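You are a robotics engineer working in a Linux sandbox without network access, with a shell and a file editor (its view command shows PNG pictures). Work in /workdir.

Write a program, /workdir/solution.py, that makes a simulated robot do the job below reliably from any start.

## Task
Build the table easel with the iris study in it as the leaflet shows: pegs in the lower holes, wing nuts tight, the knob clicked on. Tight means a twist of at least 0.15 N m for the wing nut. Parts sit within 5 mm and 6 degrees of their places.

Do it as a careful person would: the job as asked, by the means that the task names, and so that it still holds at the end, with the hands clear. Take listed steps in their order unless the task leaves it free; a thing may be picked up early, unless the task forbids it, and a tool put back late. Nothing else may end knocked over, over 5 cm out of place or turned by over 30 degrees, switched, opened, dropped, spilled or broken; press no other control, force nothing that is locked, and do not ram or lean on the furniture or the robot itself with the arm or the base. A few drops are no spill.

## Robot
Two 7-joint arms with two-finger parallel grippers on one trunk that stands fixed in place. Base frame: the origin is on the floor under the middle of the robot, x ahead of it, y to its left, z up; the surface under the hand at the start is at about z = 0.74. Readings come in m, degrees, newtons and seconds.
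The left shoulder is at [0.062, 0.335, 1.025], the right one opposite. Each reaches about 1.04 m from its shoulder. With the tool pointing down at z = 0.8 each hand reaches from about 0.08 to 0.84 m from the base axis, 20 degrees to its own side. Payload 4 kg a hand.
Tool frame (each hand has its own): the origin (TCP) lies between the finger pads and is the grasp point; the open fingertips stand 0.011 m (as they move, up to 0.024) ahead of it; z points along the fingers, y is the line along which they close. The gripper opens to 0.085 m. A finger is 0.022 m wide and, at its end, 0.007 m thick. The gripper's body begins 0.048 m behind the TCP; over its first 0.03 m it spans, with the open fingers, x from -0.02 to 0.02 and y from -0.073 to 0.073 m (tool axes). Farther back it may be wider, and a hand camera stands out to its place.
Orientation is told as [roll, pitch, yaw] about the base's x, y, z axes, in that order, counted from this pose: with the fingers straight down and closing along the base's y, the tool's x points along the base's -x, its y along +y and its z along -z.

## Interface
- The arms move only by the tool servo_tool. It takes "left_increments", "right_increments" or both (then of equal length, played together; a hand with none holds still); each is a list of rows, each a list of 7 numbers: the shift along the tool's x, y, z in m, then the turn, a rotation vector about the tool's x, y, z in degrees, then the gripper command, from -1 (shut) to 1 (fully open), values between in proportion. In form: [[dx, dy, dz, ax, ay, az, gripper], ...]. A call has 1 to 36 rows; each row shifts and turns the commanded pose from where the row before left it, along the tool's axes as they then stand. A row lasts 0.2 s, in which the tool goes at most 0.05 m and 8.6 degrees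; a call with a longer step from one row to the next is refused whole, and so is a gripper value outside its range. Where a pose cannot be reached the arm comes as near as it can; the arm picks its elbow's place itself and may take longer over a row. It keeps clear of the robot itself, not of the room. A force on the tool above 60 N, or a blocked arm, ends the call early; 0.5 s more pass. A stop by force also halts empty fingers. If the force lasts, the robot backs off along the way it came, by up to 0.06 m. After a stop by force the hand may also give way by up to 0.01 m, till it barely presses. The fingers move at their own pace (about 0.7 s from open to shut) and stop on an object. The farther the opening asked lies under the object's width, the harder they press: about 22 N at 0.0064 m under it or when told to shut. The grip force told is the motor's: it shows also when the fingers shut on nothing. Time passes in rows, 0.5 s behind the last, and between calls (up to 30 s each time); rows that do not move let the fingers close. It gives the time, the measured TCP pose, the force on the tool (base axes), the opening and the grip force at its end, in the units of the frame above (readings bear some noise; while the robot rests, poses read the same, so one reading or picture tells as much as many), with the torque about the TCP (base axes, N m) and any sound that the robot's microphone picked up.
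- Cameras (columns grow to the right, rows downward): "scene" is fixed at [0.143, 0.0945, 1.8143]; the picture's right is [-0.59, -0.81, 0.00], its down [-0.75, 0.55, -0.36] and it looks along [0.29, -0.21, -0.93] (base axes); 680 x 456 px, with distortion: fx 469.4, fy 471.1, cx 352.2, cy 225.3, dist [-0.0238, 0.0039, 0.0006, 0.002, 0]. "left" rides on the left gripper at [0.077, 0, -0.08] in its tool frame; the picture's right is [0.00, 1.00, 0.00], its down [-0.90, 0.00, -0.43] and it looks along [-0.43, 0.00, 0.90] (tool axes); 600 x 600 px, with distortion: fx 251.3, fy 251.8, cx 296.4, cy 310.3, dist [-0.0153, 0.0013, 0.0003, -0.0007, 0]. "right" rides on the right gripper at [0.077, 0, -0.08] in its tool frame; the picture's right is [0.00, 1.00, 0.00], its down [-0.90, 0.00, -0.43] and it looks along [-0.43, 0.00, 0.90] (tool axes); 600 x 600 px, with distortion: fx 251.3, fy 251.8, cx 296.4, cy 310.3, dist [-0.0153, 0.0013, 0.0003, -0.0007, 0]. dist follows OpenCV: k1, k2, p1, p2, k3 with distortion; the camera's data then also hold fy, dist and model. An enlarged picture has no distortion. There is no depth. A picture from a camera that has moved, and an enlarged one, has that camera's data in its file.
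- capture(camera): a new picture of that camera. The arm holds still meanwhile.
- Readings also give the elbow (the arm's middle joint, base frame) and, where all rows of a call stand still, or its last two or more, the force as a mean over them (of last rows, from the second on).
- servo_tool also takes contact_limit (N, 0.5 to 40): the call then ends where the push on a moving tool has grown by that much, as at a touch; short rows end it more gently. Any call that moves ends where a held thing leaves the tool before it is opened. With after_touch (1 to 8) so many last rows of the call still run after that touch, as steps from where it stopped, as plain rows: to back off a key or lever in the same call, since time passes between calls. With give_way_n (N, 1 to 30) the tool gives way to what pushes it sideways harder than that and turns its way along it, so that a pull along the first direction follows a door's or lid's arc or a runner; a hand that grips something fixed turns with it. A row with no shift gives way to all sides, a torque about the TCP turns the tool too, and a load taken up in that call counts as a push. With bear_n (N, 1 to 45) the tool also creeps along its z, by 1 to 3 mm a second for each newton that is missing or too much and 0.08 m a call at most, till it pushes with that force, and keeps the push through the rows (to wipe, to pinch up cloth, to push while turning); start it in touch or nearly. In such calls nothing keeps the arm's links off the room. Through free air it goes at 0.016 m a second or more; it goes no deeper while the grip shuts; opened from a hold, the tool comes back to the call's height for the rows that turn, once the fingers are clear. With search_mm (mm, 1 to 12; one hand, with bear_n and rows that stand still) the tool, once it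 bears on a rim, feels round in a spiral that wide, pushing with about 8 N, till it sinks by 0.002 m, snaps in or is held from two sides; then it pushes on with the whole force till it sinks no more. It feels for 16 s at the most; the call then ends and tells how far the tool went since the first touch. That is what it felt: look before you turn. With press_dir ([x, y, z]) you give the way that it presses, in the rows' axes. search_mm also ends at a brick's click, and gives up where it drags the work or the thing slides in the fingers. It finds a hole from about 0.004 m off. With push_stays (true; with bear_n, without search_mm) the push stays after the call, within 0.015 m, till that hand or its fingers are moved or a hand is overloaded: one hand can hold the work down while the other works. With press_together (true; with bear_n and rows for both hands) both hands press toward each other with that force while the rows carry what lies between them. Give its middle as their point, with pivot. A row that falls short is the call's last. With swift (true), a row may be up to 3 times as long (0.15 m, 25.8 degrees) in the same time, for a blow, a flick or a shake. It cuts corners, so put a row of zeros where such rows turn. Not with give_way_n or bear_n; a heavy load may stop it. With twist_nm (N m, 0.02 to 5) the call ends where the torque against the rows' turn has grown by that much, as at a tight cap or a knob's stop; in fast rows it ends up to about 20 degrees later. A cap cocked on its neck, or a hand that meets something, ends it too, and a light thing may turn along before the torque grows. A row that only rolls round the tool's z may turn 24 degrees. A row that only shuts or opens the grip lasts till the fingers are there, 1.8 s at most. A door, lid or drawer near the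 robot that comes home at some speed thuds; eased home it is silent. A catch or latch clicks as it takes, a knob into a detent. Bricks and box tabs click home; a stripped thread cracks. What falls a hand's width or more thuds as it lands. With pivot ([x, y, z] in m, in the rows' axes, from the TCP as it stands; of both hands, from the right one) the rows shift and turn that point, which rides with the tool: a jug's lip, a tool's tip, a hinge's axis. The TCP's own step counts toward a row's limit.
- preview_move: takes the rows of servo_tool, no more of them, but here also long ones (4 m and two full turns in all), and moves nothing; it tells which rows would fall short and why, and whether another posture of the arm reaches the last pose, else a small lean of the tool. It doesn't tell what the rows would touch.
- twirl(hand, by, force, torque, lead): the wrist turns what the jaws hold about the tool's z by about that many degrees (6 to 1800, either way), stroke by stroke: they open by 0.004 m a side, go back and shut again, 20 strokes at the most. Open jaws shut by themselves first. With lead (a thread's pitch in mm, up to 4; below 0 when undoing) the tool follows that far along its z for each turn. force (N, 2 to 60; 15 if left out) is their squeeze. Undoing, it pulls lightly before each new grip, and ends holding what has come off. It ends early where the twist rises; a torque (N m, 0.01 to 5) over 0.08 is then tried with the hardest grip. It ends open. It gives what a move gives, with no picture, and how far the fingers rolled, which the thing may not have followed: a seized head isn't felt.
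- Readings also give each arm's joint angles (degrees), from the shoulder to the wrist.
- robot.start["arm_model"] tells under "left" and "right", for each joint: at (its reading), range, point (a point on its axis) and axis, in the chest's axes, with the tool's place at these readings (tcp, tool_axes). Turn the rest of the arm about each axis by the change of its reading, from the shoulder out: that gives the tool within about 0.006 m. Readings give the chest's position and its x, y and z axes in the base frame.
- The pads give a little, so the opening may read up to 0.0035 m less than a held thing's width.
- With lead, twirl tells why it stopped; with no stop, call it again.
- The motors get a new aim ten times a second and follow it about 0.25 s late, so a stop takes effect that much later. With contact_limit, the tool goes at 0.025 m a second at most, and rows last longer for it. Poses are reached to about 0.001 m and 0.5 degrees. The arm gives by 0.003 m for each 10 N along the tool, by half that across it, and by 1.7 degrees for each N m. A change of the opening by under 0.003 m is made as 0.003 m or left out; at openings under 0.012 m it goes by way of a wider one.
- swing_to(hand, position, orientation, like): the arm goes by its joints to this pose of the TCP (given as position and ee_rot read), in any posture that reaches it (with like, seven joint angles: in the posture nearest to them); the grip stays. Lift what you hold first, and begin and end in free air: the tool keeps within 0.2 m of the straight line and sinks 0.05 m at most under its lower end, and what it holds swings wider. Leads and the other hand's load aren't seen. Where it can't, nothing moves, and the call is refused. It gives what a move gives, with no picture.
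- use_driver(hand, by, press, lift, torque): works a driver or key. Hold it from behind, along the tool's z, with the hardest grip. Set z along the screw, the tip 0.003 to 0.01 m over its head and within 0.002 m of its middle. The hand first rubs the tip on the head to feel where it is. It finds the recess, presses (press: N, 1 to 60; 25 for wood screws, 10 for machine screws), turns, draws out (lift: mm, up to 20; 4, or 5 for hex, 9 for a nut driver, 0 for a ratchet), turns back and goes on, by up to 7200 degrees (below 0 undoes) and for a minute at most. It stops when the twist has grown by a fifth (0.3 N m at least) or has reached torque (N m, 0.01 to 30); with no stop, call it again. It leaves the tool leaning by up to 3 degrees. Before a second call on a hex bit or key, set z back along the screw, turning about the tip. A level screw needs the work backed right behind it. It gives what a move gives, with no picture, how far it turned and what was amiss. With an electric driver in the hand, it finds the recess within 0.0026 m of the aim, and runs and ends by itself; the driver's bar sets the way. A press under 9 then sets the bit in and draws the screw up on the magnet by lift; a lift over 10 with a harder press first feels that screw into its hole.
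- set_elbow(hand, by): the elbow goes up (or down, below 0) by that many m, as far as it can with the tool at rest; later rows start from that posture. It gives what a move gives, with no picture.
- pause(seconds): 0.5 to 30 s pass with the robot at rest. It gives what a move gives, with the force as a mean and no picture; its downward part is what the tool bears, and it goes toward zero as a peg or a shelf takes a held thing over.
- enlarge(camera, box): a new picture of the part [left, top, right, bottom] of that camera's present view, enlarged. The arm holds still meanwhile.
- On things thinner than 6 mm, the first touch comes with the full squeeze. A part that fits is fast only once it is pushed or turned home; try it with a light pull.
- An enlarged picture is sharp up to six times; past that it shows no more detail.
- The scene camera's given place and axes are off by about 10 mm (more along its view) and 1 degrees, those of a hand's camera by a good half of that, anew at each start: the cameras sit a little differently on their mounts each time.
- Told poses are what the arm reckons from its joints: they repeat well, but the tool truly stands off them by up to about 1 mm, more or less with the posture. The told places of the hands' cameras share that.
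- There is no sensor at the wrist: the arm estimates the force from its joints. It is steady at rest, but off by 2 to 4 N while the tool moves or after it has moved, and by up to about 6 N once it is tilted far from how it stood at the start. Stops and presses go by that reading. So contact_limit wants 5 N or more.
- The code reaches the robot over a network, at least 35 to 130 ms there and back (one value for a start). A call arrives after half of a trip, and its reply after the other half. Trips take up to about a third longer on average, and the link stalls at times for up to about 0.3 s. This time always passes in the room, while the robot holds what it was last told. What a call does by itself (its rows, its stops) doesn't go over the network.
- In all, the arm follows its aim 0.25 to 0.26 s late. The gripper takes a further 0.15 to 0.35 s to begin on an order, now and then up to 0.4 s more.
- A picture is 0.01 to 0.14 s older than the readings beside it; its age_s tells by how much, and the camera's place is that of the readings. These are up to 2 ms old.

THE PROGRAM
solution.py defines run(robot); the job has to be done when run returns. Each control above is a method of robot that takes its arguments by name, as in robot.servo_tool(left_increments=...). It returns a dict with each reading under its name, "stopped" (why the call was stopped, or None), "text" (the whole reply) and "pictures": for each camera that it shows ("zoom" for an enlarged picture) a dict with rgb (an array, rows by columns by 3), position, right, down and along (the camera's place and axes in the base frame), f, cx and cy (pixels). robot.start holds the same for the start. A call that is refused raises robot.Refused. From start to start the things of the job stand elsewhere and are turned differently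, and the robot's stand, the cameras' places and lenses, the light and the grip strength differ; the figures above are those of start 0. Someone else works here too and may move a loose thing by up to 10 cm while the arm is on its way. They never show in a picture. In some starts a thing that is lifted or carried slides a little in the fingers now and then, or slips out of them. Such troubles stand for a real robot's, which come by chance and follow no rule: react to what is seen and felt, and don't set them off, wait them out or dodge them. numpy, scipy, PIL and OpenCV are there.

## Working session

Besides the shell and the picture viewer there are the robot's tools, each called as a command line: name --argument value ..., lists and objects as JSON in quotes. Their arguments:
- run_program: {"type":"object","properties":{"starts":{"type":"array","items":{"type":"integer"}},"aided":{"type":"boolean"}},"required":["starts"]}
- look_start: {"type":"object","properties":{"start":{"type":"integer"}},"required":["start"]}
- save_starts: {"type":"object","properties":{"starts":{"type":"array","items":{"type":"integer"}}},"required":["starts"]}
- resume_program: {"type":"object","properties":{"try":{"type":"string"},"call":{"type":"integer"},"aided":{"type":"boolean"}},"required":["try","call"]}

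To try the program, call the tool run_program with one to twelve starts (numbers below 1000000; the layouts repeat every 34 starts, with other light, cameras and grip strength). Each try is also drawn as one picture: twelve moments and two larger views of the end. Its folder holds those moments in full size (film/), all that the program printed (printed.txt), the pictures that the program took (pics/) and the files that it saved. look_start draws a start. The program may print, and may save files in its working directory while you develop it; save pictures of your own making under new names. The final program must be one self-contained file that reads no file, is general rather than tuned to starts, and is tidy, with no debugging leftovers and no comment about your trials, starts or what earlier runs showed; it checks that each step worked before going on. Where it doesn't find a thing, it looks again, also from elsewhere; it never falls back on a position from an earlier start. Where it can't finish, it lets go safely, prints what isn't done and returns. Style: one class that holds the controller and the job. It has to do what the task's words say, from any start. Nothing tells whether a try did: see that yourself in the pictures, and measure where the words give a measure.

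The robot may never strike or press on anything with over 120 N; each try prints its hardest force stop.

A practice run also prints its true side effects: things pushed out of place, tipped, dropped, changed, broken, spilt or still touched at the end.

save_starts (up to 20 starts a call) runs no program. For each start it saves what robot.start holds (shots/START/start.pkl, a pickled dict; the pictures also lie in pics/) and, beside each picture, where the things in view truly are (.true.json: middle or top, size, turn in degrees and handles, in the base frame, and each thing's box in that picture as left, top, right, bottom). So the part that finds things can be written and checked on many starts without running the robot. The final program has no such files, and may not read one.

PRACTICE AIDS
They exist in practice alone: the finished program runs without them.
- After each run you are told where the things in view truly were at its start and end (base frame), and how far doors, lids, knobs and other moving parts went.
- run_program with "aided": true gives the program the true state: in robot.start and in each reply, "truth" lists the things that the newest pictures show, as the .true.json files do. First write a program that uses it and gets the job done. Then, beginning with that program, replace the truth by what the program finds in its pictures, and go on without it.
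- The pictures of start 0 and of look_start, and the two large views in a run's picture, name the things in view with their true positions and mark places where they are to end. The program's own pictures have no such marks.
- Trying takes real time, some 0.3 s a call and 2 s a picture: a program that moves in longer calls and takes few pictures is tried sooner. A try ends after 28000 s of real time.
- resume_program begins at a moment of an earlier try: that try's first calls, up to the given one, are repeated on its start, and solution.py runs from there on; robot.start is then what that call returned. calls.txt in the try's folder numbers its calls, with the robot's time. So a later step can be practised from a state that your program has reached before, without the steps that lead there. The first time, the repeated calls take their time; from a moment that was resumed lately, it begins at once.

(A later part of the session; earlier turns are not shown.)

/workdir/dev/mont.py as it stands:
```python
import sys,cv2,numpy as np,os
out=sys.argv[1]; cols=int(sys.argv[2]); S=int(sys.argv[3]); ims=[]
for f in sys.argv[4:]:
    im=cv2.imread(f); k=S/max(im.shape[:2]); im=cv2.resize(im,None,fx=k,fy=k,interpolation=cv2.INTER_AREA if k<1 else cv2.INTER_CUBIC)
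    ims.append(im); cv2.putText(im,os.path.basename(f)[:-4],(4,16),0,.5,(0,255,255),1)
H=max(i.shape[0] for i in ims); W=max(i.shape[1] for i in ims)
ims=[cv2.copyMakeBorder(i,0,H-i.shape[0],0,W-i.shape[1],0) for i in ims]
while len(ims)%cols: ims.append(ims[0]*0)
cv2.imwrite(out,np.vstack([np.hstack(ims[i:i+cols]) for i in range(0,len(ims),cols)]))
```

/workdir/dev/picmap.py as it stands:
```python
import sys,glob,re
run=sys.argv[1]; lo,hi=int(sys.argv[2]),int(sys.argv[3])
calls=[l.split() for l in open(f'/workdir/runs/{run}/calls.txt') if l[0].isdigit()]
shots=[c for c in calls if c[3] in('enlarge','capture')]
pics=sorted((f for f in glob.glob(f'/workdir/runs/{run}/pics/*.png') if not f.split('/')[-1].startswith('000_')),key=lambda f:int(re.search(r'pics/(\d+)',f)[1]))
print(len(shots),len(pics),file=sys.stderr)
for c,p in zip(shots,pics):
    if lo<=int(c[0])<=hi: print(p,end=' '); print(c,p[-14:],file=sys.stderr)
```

```bash
cd /workdir; cat src/s_handle.py
```

```text
    # ------------------------------------------------------------ taking parts and laying them down

    def pick(self, move):
        """Takes a part from the table and lifts it."""
        hand, part, opening = move.hand, move.part, min(move.width + FINGER_ROOM, WIDE_OPEN)
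        self.park(self.other(hand))
        hand.opening = min(hand.opening, opening)
        planned = part.pose @ move.tool
        self.travel(hand, moved(planned, LIFT * UP), move.pick)
        if not self.look_over(hand, part):
            raise Trouble(f'the {part.name} lies otherwise than it seemed')
        self.glance()
        part.shunned.append((hand, move.tool))
        tool = part.pose @ move.tool
        way = [moved(tool, height * UP) for height in (0.05, 0.03, 0.015, 0.0)]
        gap = clearance(placed(hand_boxes(move.width, FINGER_ROOM), way), self.obstacles(part)).min()
        if gap < -0.0007 or track(hand.arm, self.joints(hand), way) is None:
            raise Trouble(f'the {part.name} has to be taken in another way')
        hand.opening, hand.escape = opening, [way[1], hand.aim]
        self.run_through(hand, [hand.aim, *straight(hand.aim, way[0], 0.02), *straight(way[0], way[1], 0.007)])
        graze = GRAZE * is_by_wings(move)
        if self.push(hand, moved(tool, -graze * UP)) > 0.003 + graze:
            raise Trouble(f'the fingers met something on their way to the {part.name}')
        if not self.grip(move, Record(pose=part.pose, grasp=move.tool, joints=move.pick)):
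            self.lose(part)
            raise Trouble(f'the {part.name} did not come between the fingers')
        way = [moved(hand.aim, height * UP) for height in (0.004, 0.01, LOW_LIFT, 0.045, LIFT)]
        onward = self.low_way(move, way[2]) if part.sort.small and not move.step else []
        self.run_through(hand, way[:3] if onward else way)
        hand.escape = []
        self.run_through(hand, onward, OUT_OF_REACH)

    def low_way(self, move, start):
        """The poses that take the held part low over the table to its spot, if that way is free."""
        hand, end = move.hand, move.goal @ move.tool
        way = straight(start, moved(end, LOW_LIFT * UP), 0.02)
        path = track(hand.arm, self.joints(hand), [start, *way, end, moved(end, LIFT * UP)])
        if path is None or strain(hand.arm, path).max() > strain(hand.arm, np.array([move.pick, move.place])).max() + 3:
            return []
        fixed = np.concatenate([self.obstacles(move.part), self.arm_boxes(self.other(hand))])
        return way if self.is_free(hand, path[:-2], fixed, 0.008) else []

    def grip(self, move, origin):
        """Shuts the fingers on a part, which may be laid back at its origin; tells whether it has come between them."""
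        hand, opening = move.hand, move.hand.opening
        for asked in (move.width - 0.005, 0.0) if is_by_wings(move) else (0.0,):
            self.set_jaws(hand, asked)
            if not -0.0035 < self.reading(hand, 'opening') - move.width < 0.002:
                self.set_jaws(hand, opening)
                return False
        slip = inverse(self.tool(hand)) @ move.part.pose @ move.tool
        hand.hold = nudge((slip[0, 3], 0, slip[2, 3], 0, rotation_vector(slip[:3, :3])[1], 0)) @ inverse(move.tool)
        hand.load, hand.width, hand.origin = move.part, move.width, origin
        return True

    def hand_over(self, move):
        """Lets one hand pick a part up and hold it out, and the other take it."""
        giver, hand, part = move.giving.hand, move.hand, move.part
        self.pick(move.giving)
        self.travel(giver, move.giving.goal @ move.giving.tool, move.giving.place)
        if not self.check_hold(giver):
            raise Trouble(f'the {part.name} sits askew in the fingers')
        self.set_jaws(hand, move.width + 2 * FINGER_ROOM)
        self.travel(hand, part.pose @ move.tool @ shift(0, 0, -LIFT), move.pick)
        view = self.picture(hand, apply(part.pose, corners(part.sort.form.bounds)), 20)
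        self.refit([view], [part], shift(*self.centre(part)), (1.5, 1.5, 1.5, 0.7, 0.7, 0.7), [], 0.004)
        tool, hand.escape = part.pose @ move.tool, [hand.aim]
        gap = clearance(placed(hand_boxes(hand.opening), tool), placed(hand_boxes(giver.width), giver.aim)[0])[0]
        if (gap < 0.002 or self.push(hand, tool) > 0.003
                or not self.grip(move, Record(pose=move.goal, grasp=move.tool, joints=move.place))):
            raise Trouble(f'the {part.name} cannot be handed over')
        hand.escape = []
        self.let_go(giver, -LIFT * giver.aim[:3, 2])

    def fit_hold(self, hand, views):
        """Finds how a part sits in the fingers, where it may have slid or tipped; the first view is that hand's own."""
        part, view = hand.load, views[0]
        part.pose = held = view.tool @ hand.hold
        pace = min(np.ptp(part.sort.form.bounds, axis=1).max() / 8, 0.008)
        tip = 13 if part.name == 'nut' else 7 if part.sort.small else 4
        starts = [shift(*way * pace) for way in np.array([(1, 0, 0), (-1, 0, 0), (0, 0, 1), (0, 0, -1)])]
        starts += [turn('y', side * tip * times) for times in (1, 2, 0.25, 0.5)[:2 * len(views)] for side in (-1, 1)]
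        pads = view.tool @ shift(0, 0, fingertip(hand.width) - 0.008)
        roll = 8 if part.name == 'nut' and hand.width > 0.02 else 0.4
        spin = 10 if part.name == 'nut' and 0.011 < hand.width < 0.02 else 0
        starts += [turn('z', side * spin) for side in (-1, 1) if spin]
        for _ in range(3):
            pivot = frame(pads[:3, :3], self.centre(part)) if part.sort.small else pads
            result = self.refit(views, [part], pivot, (3, 0.4, 3, roll, 4, max(roll, spin / 2)), starts, 0.6 * pace)
            if result.count <= 8 or result.share > (0.55 if part.sort.small else 0.72):
                break
            starts = [shift(x * pace, 0, z * pace) @ turn('y', a * 2 * tip) @ turn('z', b * spin)
                      for x, z, a, b in self.random.normal(size=(20, 4))]
        if result.count > 8 and result.share < 0.45:
            part.pose = held
            return False
        part.pose = unrolled(part.pose, held) if part.name == 'nut' and not spin else part.pose
        hand.hold = inverse(view.tool) @ part.pose
        return True

    def check_hold(self, hand, around=np.zeros((0, 3))):
        """Measures anew how a part sits in the fingers; returns the view if it can be made out."""
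        points = apply(self.tool(hand) @ hand.hold, corners(hand.load.sort.form.bounds))
        view = self.picture(hand, np.vstack([points, around]), 20)
        return view if self.fit_hold(hand, [view]) else None

    def let_go(self, hand, way_out):
        part, hand.load = hand.load, None
        part.pose, hand.escape = self.tool(hand) @ hand.hold, [moved(hand.aim, way_out)]
        self.set_jaws(hand, hand.width + FINGER_ROOM)
        self.run_through(hand, [moved(hand.aim, way_out * share) for share in (0.06, 0.15, 0.3, 0.5, 0.75, 1)])
        hand.escape = []

    def lay(self, hand, goal, grasp, joints, lean=np.eye(4)):
        """Sets the held part down on a spot of the table that is still free, where it rights itself from its lean."""
        part = hand.load
        near = self.neighbours(part, goal, 0.13) if goal is not hand.origin.pose else []
        distance, angle = apart(hand.aim, moved(goal @ grasp, LOW_LIFT * UP))
        if distance > 0.005 or angle > 3:
            self.bring(hand, moved(goal @ grasp, LIFT * UP), joints)
        if near:
            self.verify(self.picture(hand), near, 0.2)
        tool = goal @ inverse(hand.hold) if self.check_hold(hand) else goal @ grasp
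        if apart(tool, goal @ grasp)[1] > 15 or track(hand.arm, self.joints(hand), straight(hand.aim, tool)) is None:
            tool = goal @ grasp
        spare = min(lowest(placed(hand_boxes(hand.width), tool))[0] - FLOOR_ROOM,
                    lowest(placed(part.sort.form.hull, tool @ hand.hold))[0] + 0.001) - self.height
        tool, hand.escape = moved(tool, -min(spare, 0.001) * UP), [hand.aim]
        above = moved(tool, np.clip(hand.aim[2, 3] - tool[2, 3], 0.02, 0.05) * UP)
        self.run_through(hand, straight(hand.aim, above) + straight(above, moved(tool, 0.02 * UP), 0.015))
        if self.push(hand, tool) > 0.008 and near:
            for each in near:
                self.lose(each)
            raise Trouble(f'something lies where the {part.name} was to be laid')
        self.let_go(hand, LIFT * UP)
        drift = self.centre(part) - apply(goal, part.sort.form.middle)
        part.pose, part.layings = moved(goal @ inverse(lean), drift * (1, 1, 0)), part.layings + 1
        self.look_over(hand, part)

    def shove(self, move):
        """Pushes a part along the table; afterwards it has to be found anew."""
        hand, part, (above, start, end) = move.hand, move.part, move.way
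        self.bring(hand, above, move.pick)
        planned = self.centre(part)
        self.look_over(hand, part)
        self.set_jaws(hand, 0.0)
        start, hand.escape = moved(start, self.centre(part) - planned), [above]
        part.shoves += 1
        if self.push(hand, start) > 0.003:
            raise Trouble(f'the fingers met something on their way to the {part.name}')
        self.push(hand, end)
        back = moved(hand.aim, 0.01 * unit((start - end)[:3, 3]))
        way = [back, moved(back, 0.03 * UP), moved(start, 0.03 * UP), above]
        hand.escape = way[1:]
        self.run_through(hand, [back] + [pose for a, b in zip(way, way[1:]) for pose in straight(a, b, 0.02)])
        part.pose, hand.escape = move.goal, []
        self.set_jaws(hand, WIDE_OPEN)
        self.lose(part)

    # ------------------------------------------------------------ seating a part

    def level(self):
        """Draws the measured easel toward its true form, standing flat on the table."""
        flat = shift(*self.site[:2, 3], self.height) @ turn('z', heading(self.site[:3, 0]))
        for part, step in zip(self.built(), LEAFLET):
            local = inverse(self.site) @ part.pose
            part.pose = flat @ (local if part.name == 'nut' else between(step.seat, local, 0.5))
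        self.site, self.cover = flat, None

    def target(self, step):
        """The easel's frame as the parts that take a step's part tell it."""
        frames = [self.parts[number].pose @ inverse(LEAFLET[number].seat) for number, _ in step.mates]
        if len(frames) == 1:
            return frames[0]
        points = [apply(each, point) for each, (_, point) in zip(frames, step.mates)]
        return shift(*np.mean(points, 0)) @ turn('z', heading(points[1] - points[0])) @ shift(*-step.mouth)

    def before_seat(self, move, offset):
        """The tool's pose with the held part at an offset from its seat."""
        return self.target(move.step) @ shift(*offset) @ move.step.seat @ move.turn @ inverse(move.hand.hold)

    def entries(self, step):
        """Points round the places where a step's part enters the easel."""
        return np.concatenate([apply(self.site, point + corners(block(60, 60, 60))) for _, point in step.mates])

    def easel_groups(self):
        return [(self.built(), self.site, PLAY['sole'])] + [
            ([part], part.pose @ shift(0, 0, 0.02 * (part.name in ('upright', 'mast'))), PLAY[part.name])
            for part in self.built()[1:]]

    def side_views(self, move):
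        """A view of a part's way into its seat from the other hand, if that keeps watch."""
        points = apply(self.site, move.step.mouth + corners(block(170, 60, 260)))
        return [self.picture(move.watch, points, 0)] if move.watch else []

    def measure(self, move, unrest=0.15, shove=0.0):
        """Measures the held part and the easel together, adding to what the last pictures told.

        Meanwhile the parts may have used that share of their play, and the easel may have been shoved so far.
        """
        hand, part = move.hand, move.part
        points = apply(self.tool(hand) @ hand.hold, corners(part.sort.form.bounds))
        tall = np.ptp(points[:, 2]) > 0.1
        view = self.picture(hand, np.vstack([self.entries(move.step), points[:0] if tall else points]))
        part.pose, views = view.tool @ hand.hold, [view, *self.side_views(move)]
        if shove:
            lever = np.sign(move.step.seat[0, 3]) * 0.185
            starts = [turn('z', np.degrees(way / lever)) for way in np.linspace(shove, 0, 3, endpoint=False)]
            self.refit([view], self.built(), self.site @ shift(-0.62 * lever), (1, 1, 0, 0, 0, 0.4), starts, 0.002)
        if move.watch:
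            for each, eye in self.adjust(views, self.easel_groups(), 0.005).eyes:
                each.pose = eye
            self.fit_hold(hand, [*views, self.picture(hand, points, 20)])
        groups = [([part], view.tool, (1.5, 0.4, 1.5, 0.4, 2, 0.4))] + self.easel_groups()
        if self.cover is not None:
            groups = [(members, pivot, np.multiply(spread, unrest if k else 0.4))
                      for k, (members, pivot, spread) in enumerate(groups)]
        result = self.adjust(views, groups, 0.003, self.cover)
        count, share = result.seen[id(part)]
        if count > (60 if tall else 25) and share < (0.45 if part.sort.small else 0.68) and not move.watch:
            if not self.fit_hold(hand, views):
                raise Trouble(f'the {part.name} sits askew in the fingers')
            result = self.adjust(views, groups, 0.003, self.cover)
        self.accept(result)
        self.cover, hand.hold = result.cover, inverse(view.tool) @ part.pose
        return result

    def post_watch(self, move):
        """Brings the other hand to where its camera shows how the held part leans in the fingers; None if it can't."""
        hand, watch, point = move.hand, self.other(move.hand), apply(self.site, move.step.mouth)
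        seated = self.before_seat(move, (0, 0, 0))
        path = track(hand.arm, self.joints(hand), straight(hand.aim, seated) + straight(seated, moved(seated, move.exit)))
        if path is None:
            return None
        swept = np.concatenate([self.arm_boxes(hand, joints) for joints in path])
        fixed = np.concatenate([self.obstacles(), swept])

        def drawback(tools):
            eyes = (tools @ watch.camera)[:, :3, 3]
            facing = np.abs(unit(eyes - point) @ hand.aim[:3, 1])
            lines = np.array([[shift(*dot) for dot in np.linspace(point, eye, 8)] for eye in eyes])
            dots = placed(np.zeros((1, 3, 2)), lines).reshape(len(eyes), -1, 5, 3)
            seen = clearance(dots, self.arm_boxes(hand)) > 0.015
            return np.where(seen & (facing > 0.45), 8 * (1 - facing), np.inf)

        spots = [self.viewpoint([watch], point, far, (40, 55, 70, 85), fixed, drawback) for far in (0.22, 0.29, 0.37)]
        for spot in sorted(filter(None, spots), key=lambda spot: spot.cost):
            try:
                self.travel(watch, spot.pose, spot.joints)
            except Trouble as trouble:
                print(f'A look is left out: {trouble}.')
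< truncated lines 253-419 >
... [self.slanted(move, end, offset @ sides, LEDGE_SLANTS[end])] * 2)
            end = over.argmax()
        raise Trouble('the ledge does not go over the uprights')

    def lined_up(self, move, mouth, height):
        """The tool's pose with the mast's end so high over a slot's mouth, and the mast in line with the rail's slot."""
        rail = self.parts[RAIL].pose
        up = unit(rail[:3, 3] - mouth) if mouth[2] < rail[2, 3] else UP
        side = unit(np.cross(up, rail[:3, 0]))
        mast = frame(np.column_stack([np.cross(side, up), side, up]), mouth + height * up)
        return mast @ move.turn @ inverse(move.hand.hold)

    def sink(self, move):
        """Lowers the mast through the slots of the rail, the ledge and the sole, one after the other."""
        hand, sides = move.hand, self.across(move.step)[0]
        hand.escape = [self.before_seat(move, lead) for lead in move.step.leads]
        for number, depth in ((RAIL, 0.008), (LEDGE, 0.008), (0, 0.021)):
            part, belief = self.parts[number], self.first_belief(move)

            def mouth(offset=(0, 0)):
                return apply(part.pose, (0, 0, part.sort.form.bounds[2, 1])) + offset @ sides

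            if number != RAIL:
                self.push(hand, self.lined_up(move, mouth(), 0.008))
            self.measure(move, 0.7)
            for _ in range(10):
                offset = self.best_offset(belief)
                self.run_through(hand, [self.lined_up(move, mouth(offset), height * MM) for height in (8, 8, 5, 3)])
                self.push(hand, self.lined_up(move, mouth(offset), -depth))
                place = move.part.pose[:3, 3] - mouth()
                self.measure(move, 0.7)
                if move.part.pose[2, 3] < mouth()[2] - depth + 0.004:
                    break
                belief *= (1 - 0.8 * self.would_fit(sides @ place).prod(2)) * (1 - 0.35 * self.would_fit(offset).prod(2))
                self.run_through(hand, [moved(hand.aim, 0.005 * UP)])
                self.measure(move, 0.7)
            else:
                raise Trouble(f'the mast does not go through the {part.name}')

    def insert(self, move):
        """Brings the held part into its seat; where it catches, tries the likeliest place beside."""
        hand, step = move.hand, move.step
        sides, out = self.across(step)
        belief = self.first_belief(move)
        self.measure(move)
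        if step.name == 'ledge':
            self.thread(move)
        for attempt in range(5 if step.name == 'peg' else 9):
            offset = self.best_offset(belief)
            aim = moved(self.before_seat(move, (0, 0, 0)), offset @ sides + out * (self.off_seat(move) @ out))
            hand.escape = [self.before_seat(move, lead) for lead in step.leads]
            for stirs in [(5, 5, 2, -1), (5, 5, 2, -1), (3, 3)][bool(attempt):] if step.name != 'ledge' else ():
                self.run_through(hand, [moved(aim, out * more * MM) for more in stirs])
            caught = self.drive(move, offset @ sides)
            if caught is None:
                return
            for fits, weight in ((self.would_fit(sides @ caught), 0.8), (self.would_fit(offset), 0.35)):
                if step.name != 'foot':
                    belief *= 1 - weight * fits.prod(2)
                elif caught @ out > NOTCH_CATCH:
                    belief *= 1 - weight * fits[..., 0]
                else:
                    belief *= 1 - weight * (1 - fits[..., 0] * (1 - fits[..., 1]))
        raise Trouble(f'the {move.part.name} does not go into its seat')

    def enter(self, part):
        """Counts a part as built in."""
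        number = self.number(part)
        self.parts[number], self.parts[self.done] = self.parts[self.done], part
        seat = self.site @ LEAFLET[self.done].seat
        if part.name != 'nut':
            part.pose = min(part.pose @ part.sort.alike, key=lambda pose: apart(pose, seat)[1])
        if part.name not in ('nut', 'peg'):
            part.pose = moved(part.pose, (seat[2, 3] - part.pose[2, 3]) * UP)
        self.done += 1
        if self.done in PEG_CHECKS:
            for peg in self.parts[PEGS]:
                peg.fast = False

    def strike_off(self, part):
        """Takes the part that was last built in for lost."""
        self.lose(part)
        self.done -= 1

    def seat(self, move):
        hand, part = move.hand, move.part
        self.approach(move)
        (self.sink if part.name == 'mast' else self.insert)(move)
        self.let_go(hand, move.exit)
        self.enter(part)
        view = self.picture(hand, apply(part.pose, corners(part.sort.form.bounds + (-0.03, 0.03))))
        if not self.is_seated([view, *self.side_views(move)]):
            raise Trouble(f'the {part.name} is not seen in its seat')

    def is_seated(self, views):
        """Measures the easel in the views; tells whether nothing speaks against its last part being in its seat."""
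        part, step = self.built()[-1], LEAFLET[self.done - 1]
        for least in (0.4, 0.65):
            result = self.adjust(views, self.easel_groups(), 0.003)
            count, share = result.seen[id(part)]
            if share > least if count >= 12 else least < 0.5:
                self.accept(result)
                if np.linalg.norm((part.pose - self.site @ step.seat)[:2, 3]) < 0.005:
                    return True
            if part.name != 'nut':
                part.pose = self.site @ step.seat
        return False

    # ------------------------------------------------------------ making fast

    def see_from_above(self, hand, part):
        """Measures the easel and a part on its top; returns the part's height in the easel."""
        view = self.picture(hand, apply(part.pose, corners(block(70, 70, (-20, 30)))))
        self.find_easel(view, part.pose[:3, 3])
        for heights, angles in (((0,), (-30, -15, 15, 30)), ((-3, 0, 3), range(0, 180, 15))):
            starts = [shift(z=z * MM) @ turn('z', angle) for z in heights for angle in (angles if part.name == 'nut' else (0,))]
            share = self.refit([view], [part], part.pose, (0.7, 0.7, 1.5, 0, 0, 8), starts, 0.002).share
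            if share > 0.45:
                break
        if share < 0.33:
            self.strike_off(part)
            raise Trouble(f'the {part.name} is not seen in its seat')
        return (inverse(self.site) @ part.pose)[2, 3]

    def tighten(self, nut):
        """Turns a wing nut down with the pads as paddles, half a turn a stroke, till the twist is well over what is asked."""
        def spot():
            return np.array([*nut.pose[:2, 3], self.site[2, 3] + PADDLE_HEIGHT])

        def centred():
            """The pose straight over the nut, with the tool's heading as it is."""
            return shift(*spot()) @ turn('z', heading(-hand.aim[:3, 0])) @ frame(FINGERS_DOWN) @ shift(0, 0, -fingertip(0.01))

        wings = heading(nut.pose[:3, 0])
        stand = self.from_above(spot(), (wings, wings + 180), self.obstacles(nut), CLEAR_OF_WINGS, (-140, 45))
        if stand is None:
            raise Trouble('the nut is out of reach from above')
        hand = stand.hand
        self.bring(hand, moved(stand.pose, 0.025 * UP), stand.joints)
        self.set_jaws(hand, CLEAR_OF_WINGS)
        self.see_from_above(hand, nut)
        hand.escape = [hand.aim]
        self.run_through(hand, [moved(centred(), 0.018 * UP)])
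        if self.push(hand, centred()) > 0.003:
            raise Trouble('the fingers met something beside the nut')
        self.set_jaws(hand, PADDLE_OPENING)
        strokes, wary, squeeze, turned = 0, 0, 0.0, max(90 + self.joints(hand)[6] * hand.arm.signs[6], 0)
        for _ in range(120):
            if turned > (230 if wary else 170):
                strokes, turned = strokes + 1, turned - 180
                nut.pose = (shift(*nut.pose[:2, 3], max(nut.pose[2, 3] - 0.0005, self.site[2, 3] + TIGHT_HEIGHT))
                            @ turn('z', heading(hand.aim[:3, 0]) + 32))
                back = [(0, CLEAR_OF_WINGS)] + [(-22.5, CLEAR_OF_WINGS)] * 8
                if strokes % 4 == 1:
                    self.twist(hand, back)
                    self.see_from_above(hand, nut)
                    self.run_through(hand, [moved(centred(), 0.003 * UP), centred()])
                    back = []
                self.twist(hand, back + [(0, PADDLE_OPENING)])
            if self.reading(hand, 'opening') > 0.028:
                turned += self.twist(hand, [(0, CLEAR_OF_WINGS)] + [(23, CLEAR_OF_WINGS)] * 3 + [(0, PADDLE_OPENING)])[0]
                continue
            if wary:
                angle, stopped = self.twist(hand, [(5, PADDLE_OPENING), (0, PADDLE_OPENING)])
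            else:
                rows = int((180 - turned) / 20.5) + 1
                angle, stopped = self.twist(hand, [((180 - turned) / rows, PADDLE_OPENING)] * rows, twist_nm=0.25)
            squeeze, turned = self.reading(hand, 'gripper_force'), turned + angle
            if squeeze > TIGHT_SQUEEZE or strokes > 20:
                break
            if stopped:
                self.follow(hand, [centred()])
            wary = 4 if stopped or squeeze > 1.6 else max(wary - 1, 0)
        nut.pose = shift(*nut.pose[:2, 3], self.site[2, 3] + TIGHT_HEIGHT) @ turn('z', heading(hand.aim[:3, 0]) + 38)
        self.set_jaws(hand, CLEAR_OF_WINGS)
        self.run_through(hand, straight(hand.aim, moved(hand.aim, 0.03 * UP), 0.01))
        hand.escape = []
        if self.see_from_above(hand, nut) > TIGHT_HEIGHT + 0.002 or squeeze <= TIGHT_SQUEEZE:
            raise Trouble('the nut is not tight yet')
        nut.fast = True

    def peg_pusher(self, number, dip, around):
        """The best hand, opening, posture and way (in the easel's frame) for one fingertip to reach a peg's end."""
        end = apply(LEAFLET[number].seat, (0, -0.0035, 0.02))
        turns = np.array([turn('z', 90 + yaw) @ turn('y', 90 + pitch) @ turn('z', roll) for yaw, pitch, roll
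                          in itertools.product(range(-75, 76, 15), range(5, 46, 10), range(0, 360, 30))])
        near = np.concatenate([placed(KINDS[step.name].form.body, step.seat @ shift(z=-0.002 * (step.name == 'ledge')))[0]
                               for step in LEAFLET if step is not LEAFLET[number]])
        best = Record(cost=np.inf)
        for opening in (0.0, 0.036, 0.06, WIDE_OPEN):
            boxes, tools = hand_boxes(opening), turns.copy()
            pad = corners(boxes[0]) @ tools[:, :3, :3].swapaxes(1, 2)
            foremost = pad[..., 1:2] > pad[..., 1:2].max(1, keepdims=True) - 0.0005
            tools[:, :3, 3] = end - (pad * foremost).sum(1) / foremost.sum(1)
            ways = np.array([shift(*offset) @ tools for offset in np.array([(0, -55, 10), (0, -15, -dip), PEG_PAST]) * MM])
            gap = np.full(len(tools), 0.005)
            for k in (2, 1, 0):
                gap = np.min([gap, clearance(placed(boxes, ways[k]), near, 0.005), lowest(placed(boxes, ways[k])) - 0.005,
                              clearance(placed(boxes, self.site @ ways[k]), around) - 0.005], 0)
                ways, gap = ways[:, gap > 0.001], gap[gap > 0.001]
            for hand in self.hands if len(gap) else ():
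                first, last = (postures(hand.arm, self.site @ ways[k]) for k in (0, -1))
                cost = np.max([strain(hand.arm, q) + 99 * ~(np.abs(q - first).max(2) < 45) for q in (first, last)], 0)
                cost += np.abs(np.nan_to_num(first) - self.joints(hand)).max(2) / 200 + (0.006 / gap)[:, None]
                for i, k in zip(*np.unravel_index(np.argsort(cost, None)[:40], cost.shape)):
                    links = link_boxes(hand.arm, np.nan_to_num([first[i, k], last[i, k]]))[:, 1:]
                    if (cost[i, k] < min(best.cost, 50) and clearance(links, around).min() > 0.02
                            and lowest(links).min() > self.height + 0.02):
                        best = Record(cost=cost[i, k], hand=hand, opening=opening, way=ways[:, i], joints=first[i, k])
        return best if np.isfinite(best.cost) else None

    def push_home(self, peg):
        """Pushes a peg back that has crept out under the ledge; once it is home, the easel gives way."""
        others = np.concatenate([*self.fixtures.values()] + [hull_at(part.sort, part.pose) for part in self.loose()])
        stand = first_of(self.peg_pusher(self.number(peg), dip, others) for dip in PEG_DIPS)
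        if stand is None:
            print('A peg is out of reach under the ledge and is left as it was put in.')
            peg.fast = True
            return
        hand, seat = stand.hand, LEAFLET[self.number(peg)].seat
        hand.opening = stand.opening
        self.bring(hand, self.site @ stand.way[0], stand.joints)
        around = apply(self.site @ shift(*seat[:3, 3]), corners(block(120, 100, 120)))
        self.find_easel(self.picture(hand, around), self.site[:3, 3])
        way = self.site @ stand.way
        hand.escape = [way[1], way[0]]
        self.run_through(hand, straight(hand.aim, way[0], 0.01) + straight(way[0], way[1], 0.01))
        self.go(hand, way[2], 0.003, contact_limit=2 * TOUCH)
        pushed = self.tool(hand)
        self.run_through(hand, straight(hand.aim, way[1], 0.005) + straight(way[1], way[0], 0.02))
        hand.escape = []
        self.find_easel(self.picture(hand, around), apply(self.site, (-0.6 * seat[0, 3], 0, 0)))
        short = (stand.way[2] - inverse(self.site) @ pushed)[1, 3] - PEG_PAST[1] * MM
        if short > 0.002:
            for each in self.parts[PEGS]:
                each.fast = False
            raise Trouble('the peg is not home')
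        peg.fast = True

    def click_on(self, knob):
        """Presses the knob down with the shut fingertips till it clicks."""
        def spot():
            return apply(knob.pose, (0, 0, knob.sort.form.bounds[2, 1]))

        stand = self.from_above(spot(), range(0, 360, 15), self.obstacles(knob), 0.0)
        if stand is None:
            raise Trouble('the knob is out of reach from above')
        hand, planned = stand.hand, spot()
        self.bring(hand, moved(stand.pose, 0.025 * UP), stand.joints)
        self.see_from_above(hand, knob)
        self.set_jaws(hand, 0.0)
        pose, hand.escape = moved(stand.pose, spot() - planned), [hand.aim]
        self.run_through(hand, [moved(pose, height * UP) for height in (0.02, 0.012, 0.005)])
        self.push(hand, moved(pose, -0.002 * UP))
        for _ in range(14):
            if self.clicked or self.reading(hand, 'force')[2] > 32:
                break
            self.run_through(hand, [moved(hand.aim, -0.0015 * UP)] * 3)
        pressed = self.reading(hand, 'force')[2] > 32
        self.run_through(hand, straight(hand.aim, hand.escape[0], 0.01))
        hand.escape = []
        self.set_jaws(hand, CLEAR_OF_WINGS)
        self.see_from_above(hand, knob)
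        if not self.clicked and not pressed:
            raise Trouble('the knob has not clicked')
        knob.fast = True
```

```bash
cd /workdir; python3 dev/mont.py /tmp/m1.png 5 380 $(python3 dev/picmap.py 058_start117 572 608 2>/tmp/pm.txt); cat /tmp/pm.txt;  python3 dev/mont.py /tmp/m2.png 5 380 $(python3 dev/picmap.py 058_start117 654 690 2>/tmp/pm.txt); cat /tmp/pm.txt; sed -n 250,422p src/s_handle.py
```

```text
284 284
['574', '1056.9', 's', 'enlarge'] s/624_zoom.png
['575', '1057.1', 's', 'enlarge'] s/625_zoom.png
['581', '1068.6', 's', 'enlarge'] s/631_zoom.png
['585', '1075.3', 's', 'enlarge'] s/635_zoom.png
['586', '1075.4', 's', 'enlarge'] s/636_zoom.png
['587', '1076.1', 's', 'enlarge'] s/637_zoom.png
['589', '1079.3', 's', 'enlarge'] s/640_zoom.png
['590', '1079.3', 's', 'enlarge'] s/641_zoom.png
['591', '1080.0', 's', 'enlarge'] s/642_zoom.png
['598', '1089.5', 's', 'enlarge'] s/649_zoom.png
['599', '1089.6', 's', 'enlarge'] s/650_zoom.png
['600', '1090.2', 's', 'enlarge'] s/651_zoom.png
['606', '1100.0', 's', 'enlarge'] s/657_zoom.png
['607', '1100.0', 's', 'enlarge'] s/658_zoom.png
['608', '1100.7', 's', 'enlarge'] s/659_zoom.png
284 284
['654', '1163.1', 's', 'enlarge'] s/706_zoom.png
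['655', '1163.2', 's', 'enlarge'] s/707_zoom.png
['656', '1163.8', 's', 'enlarge'] s/708_zoom.png
['662', '1173.8', 's', 'enlarge'] s/714_zoom.png
['663', '1173.9', 's', 'enlarge'] s/715_zoom.png
['664', '1174.5', 's', 'enlarge'] s/716_zoom.png
['669', '1188.6', 's', 'enlarge'] s/721_zoom.png
['675', '1196.9', 's', 'enlarge'] s/727_zoom.png
['678', '1200.3', 's', 'enlarge'] s/731_zoom.png
['681', '1209.6', 's', 'enlarge'] s/734_zoom.png
['684', '1230.5', 's', 'enlarge'] s/737_zoom.png
['688', '1237.7', 's', 'enlarge'] s/741_zoom.png
['690', '1241.6', 's', 'enlarge'] s/743_zoom.png
                self.travel(watch, spot.pose, spot.joints)
            except Trouble as trouble:
                print(f'A look is left out: {trouble}.')
                continue
            self.set_jaws(watch, WIDE_OPEN)
            if clearance(self.arm_boxes(watch)[None], swept)[0] > 0.01:
                return watch
        self.park(watch)
        return None

    def across(self, step):
        """The two directions across a part's way into its seat, and the direction out of it."""
        out = self.site[:3, :3] @ unit(step.leads[0])
        return np.array([self.site[:3, 0], np.cross(out, self.site[:3, 0])]), out

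    def insight(self, move, tool):
        """For each part that takes the held one, how much a picture from this pose would tell of its place."""
        hand, step = move.hand, move.step
        view = Record(**{**vars(hand.lens), 'pose': tool @ hand.camera @ hand.mount,
                         'blockers': [(hand_boxes(hand.width)[:9], tool, 0.0),
                                      (move.part.sort.form.solids, tool @ hand.hold, -0.001)]})
        tables = []
        for number, point in step.mates:
            mate = self.parts[number]
            others = [(part.sort.form.solids, part.pose, -0.0004) for part in self.built() if part is not mate]
            samples = edge_samples(view, mate.sort.form, mate.pose, others, 3)
            points = apply(mate.pose, samples.points)
            near = np.linalg.norm(points - apply(self.site, point), axis=1) < 0.045
            rows = np.array([((project(view, points + MM * side) - samples.uv) * samples.normal).sum(1)[near]
                             for side in self.across(step)[0]])
            tables.append(rows @ rows.T)
        return np.array(tables)

    def peek(self, move):
        """Where the held part hides the places it has to enter, looks at them from beside."""
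        hand, step = move.hand, move.step
        known = self.insight(move, hand.aim)

        def doubt(tables):
            return (1 / (1 + np.linalg.eigvalsh(tables))).sum()

        if np.linalg.eigvalsh(known).min() > 6:
            return
        outer = self.before_seat(move, step.leads[-1])
        self.run_through(hand, straight(hand.aim, outer, 0.015))
        fixed = np.concatenate([self.obstacles(move.part), self.arm_boxes(self.other(hand))])
        choices = []
        for x, y in itertools.product((-0.14, -0.07, 0, 0.07, 0.14), (-0.06, 0, 0.06)):
            pose = moved(outer, self.site[:3, :3] @ (x, y, 0))
            way = straight(outer, pose, 0.01)
            path = track(hand.arm, self.joints(hand), way[3::4] + way[-1:])
            boxes = np.concatenate([placed(hand_boxes(hand.width), way), placed(move.part.sort.form.hull, way @ hand.hold)], 1)
            if path is not None and path[:, 3].min() > 15 and clearance(boxes, fixed).min() > 0.01:
                choices.append((pose, self.insight(move, pose)))
        for _ in range(2):
            pose, tables = min(choices, key=lambda choice: doubt(known + choice[1]), default=(outer, 0))
            if np.linalg.eigvalsh(known).min() > 6 or doubt(known + tables) > 0.7 * doubt(known):
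                break
            self.run_through(hand, straight(hand.aim, outer, 0.03) + straight(outer, pose, 0.03))
            hand.escape, known = [outer], known + tables
            self.measure(move)
        self.run_through(hand, straight(hand.aim, self.before_seat(move, step.leads[-1]), 0.03))

    def approach(self, move):
        """Brings the held part before its seat, and measures both."""
        hand, step = move.hand, move.step
        lead = self.site[:3, :3] @ step.leads[-1]
        self.travel(hand, moved(move.goal @ move.tool, lead), move.place)
        self.level()
        view = self.check_hold(hand, self.entries(step))
        if view is None:
            raise Trouble(f'the {move.part.name} sits askew in the fingers')
        if step.name in ('mast', 'knob') and (holed if step.name == 'knob' else pinned)(view, move.part.pose) < -0.5:
            origin = hand.origin
            flip = inverse(origin.pose) @ upended(move.part.sort, origin.pose)
            hand.hold, origin.pose, origin.grasp = hand.hold @ flip, origin.pose @ flip, flip @ origin.grasp
            raise Trouble(f'the {step.name} is upside down')
        self.find_easel(view, self.site[:3, 3])
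        self.level()
        way = [self.before_seat(move, offset) for offset in (*step.leads[::-1], (0, 0, 0))]
        if (clearance(placed(hand_boxes(hand.width), way), self.obstacles(move.part)).min() < -0.002
                or track(hand.arm, self.joints(hand), straight(hand.aim, way[1]) + straight(*way[1:])) is None):
            raise Trouble(f'the {move.part.name} cannot be seated as it sits in the fingers')
        hand.escape = [way[0]]
        self.run_through(hand, straight(hand.aim, way[0], 0.01))
        move.watch = self.post_watch(move) if step.name in ('mast', 'study') else None
        if not move.watch:
            self.run_through(hand, straight(way[0], way[1], 0.01))
        self.measure(move)
        if not move.watch:
            self.peek(move)
        self.run_through(hand, straight(hand.aim, self.before_seat(move, step.leads[0]), 0.01))

    def off_entries(self, move):
        """How far the held part is from its seat, at each of the places where it enters."""
        entries = apply(self.target(move.step), [point for _, point in move.step.mates])
        return entries - apply(self.before_seat(move, (0, 0, 0)) @ inverse(self.tool(move.hand)), entries)

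    def off_seat(self, move):
        """How far the held part is from its seat, where it has the longest way to go."""
        return max(self.off_entries(move), key=self.across(move.step)[1].dot)

    def drive(self, move, offset):
        """Pushes the held part gently along its way, so far off its middle; returns where it caught, if it did.

        A peg that catches shoves the light easel along unfelt. So it goes in by stages, with a look after each.
        """
        hand, peg, out = move.hand, move.step.name == 'peg', self.across(move.step)[1]
        for stage in (0.012, 0.006, -0.0005) if peg else (-0.002,):
            self.push(hand, moved(self.before_seat(move, (0, 0, 0)), offset + stage * out))
            off = self.off_seat(move)
            if off @ out < max(stage, 0) + move.step.slack:
                self.measure(move, 0.7, 0.006 * peg)
                if self.off_seat(move) @ out < max(stage, 0) + move.step.slack + 0.001 * (not peg):
                    continue
                off += out * ((self.off_seat(move) - off) @ out)
            back = np.linalg.norm(move.step.leads[0]) - self.off_seat(move) @ out if peg else 0.005
            self.run_through(hand, straight(hand.aim, moved(hand.aim, back * out), 0.005))
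            self.measure(move, 0.7, -0.006 * peg)
            return off
        return None

    def first_belief(self, move):
        """For each of the OFFSETS, how likely it is that the seat lies so far off where it was measured."""
        eye = (move.hand.aim @ move.hand.camera)[:3, 3]
        sight = self.across(move.step)[0] @ unit(apply(self.site, move.step.mates[0][1]) - eye)
        doubt = 0.00087 ** 2 * (np.eye(2) + 2 * np.outer(sight, sight))
        return (1 + (OFFSETS @ np.linalg.inv(doubt) * OFFSETS).sum(2)) ** -2.5

    @staticmethod
    def best_offset(belief):
        chance = ndimage.gaussian_filter(ndimage.uniform_filter(belief, 11), 2.5)
        return OFFSETS.reshape(-1, 2)[chance.argmax()]

    @staticmethod
    def would_fit(place):
        """For each of the OFFSETS of the seat and both directions, whether a part at this place would fit in."""
        return 1 / (1 + np.exp((np.abs(OFFSETS - place) - 0.0005) / 0.0001))

    def slanted(self, move, end, offset, heights):
        """The tool's pose with the ledge's two holes so high over the uprights' tops, and that of one end at an offset."""
        step = move.step
        holes = [apply(self.parts[number].pose @ inverse(LEAFLET[number].seat), point) + height * MM * UP
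                 for (number, point), height in zip(step.mates, heights)]
        holes[end] += offset
        along = unit(holes[1] - holes[0])
        side = unit(np.cross(UP, along))
        ledge = frame(np.column_stack([along, side, np.cross(along, side)]), holes[end] - along * step.mates[end][1][0])
        return ledge @ inverse(move.hand.hold)

    def thread(self, move):
        """Brings the ledge over the uprights one end after the other, for they may stand too far apart or too close."""
        hand, step, sides = move.hand, move.step, self.across(move.step)[0]
        beliefs, end = [self.first_belief(move) for _ in step.mates], 0
        hand.escape = [self.before_seat(move, lead) for lead in step.leads]
        for _ in range(16):
            offset = self.best_offset(beliefs[end])
            ready, goal = (self.slanted(move, end, offset @ sides, heights) for heights in LEDGE_SLANTS[end:end + 2])
            stirs = (0, 1, 0, 1, 0) if end else (5, 2, -1, 5, 2, -1, 3)
            self.run_through(hand, [moved(ready, more * MM * UP) for more in stirs])
            self.push(hand, goal)
            place = offset + sides @ (self.tool(hand) - goal)[:3, 3]
            self.measure(move, 0.7)
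            over = self.off_entries(move)[:, 2] > step.mates[0][1][2] - step.seat[2, 3] - 0.002
            if not over.any():
                self.push(hand, self.slanted(move, 0, np.zeros(3), (-18, -18)))
                return
            if over.argmax() == end:
                beliefs[end] *= (1 - 0.8 * self.would_fit(place).prod(2)) * (1 - 0.35 * self.would_fit(offset).prod(2))
                self.run_through(hand, [self.slanted(move, end, offset @ sides, LEDGE_SLANTS[end])] * 2)
            end = over.argmax()
        raise Trouble('the ledge does not go over the uprights')
```

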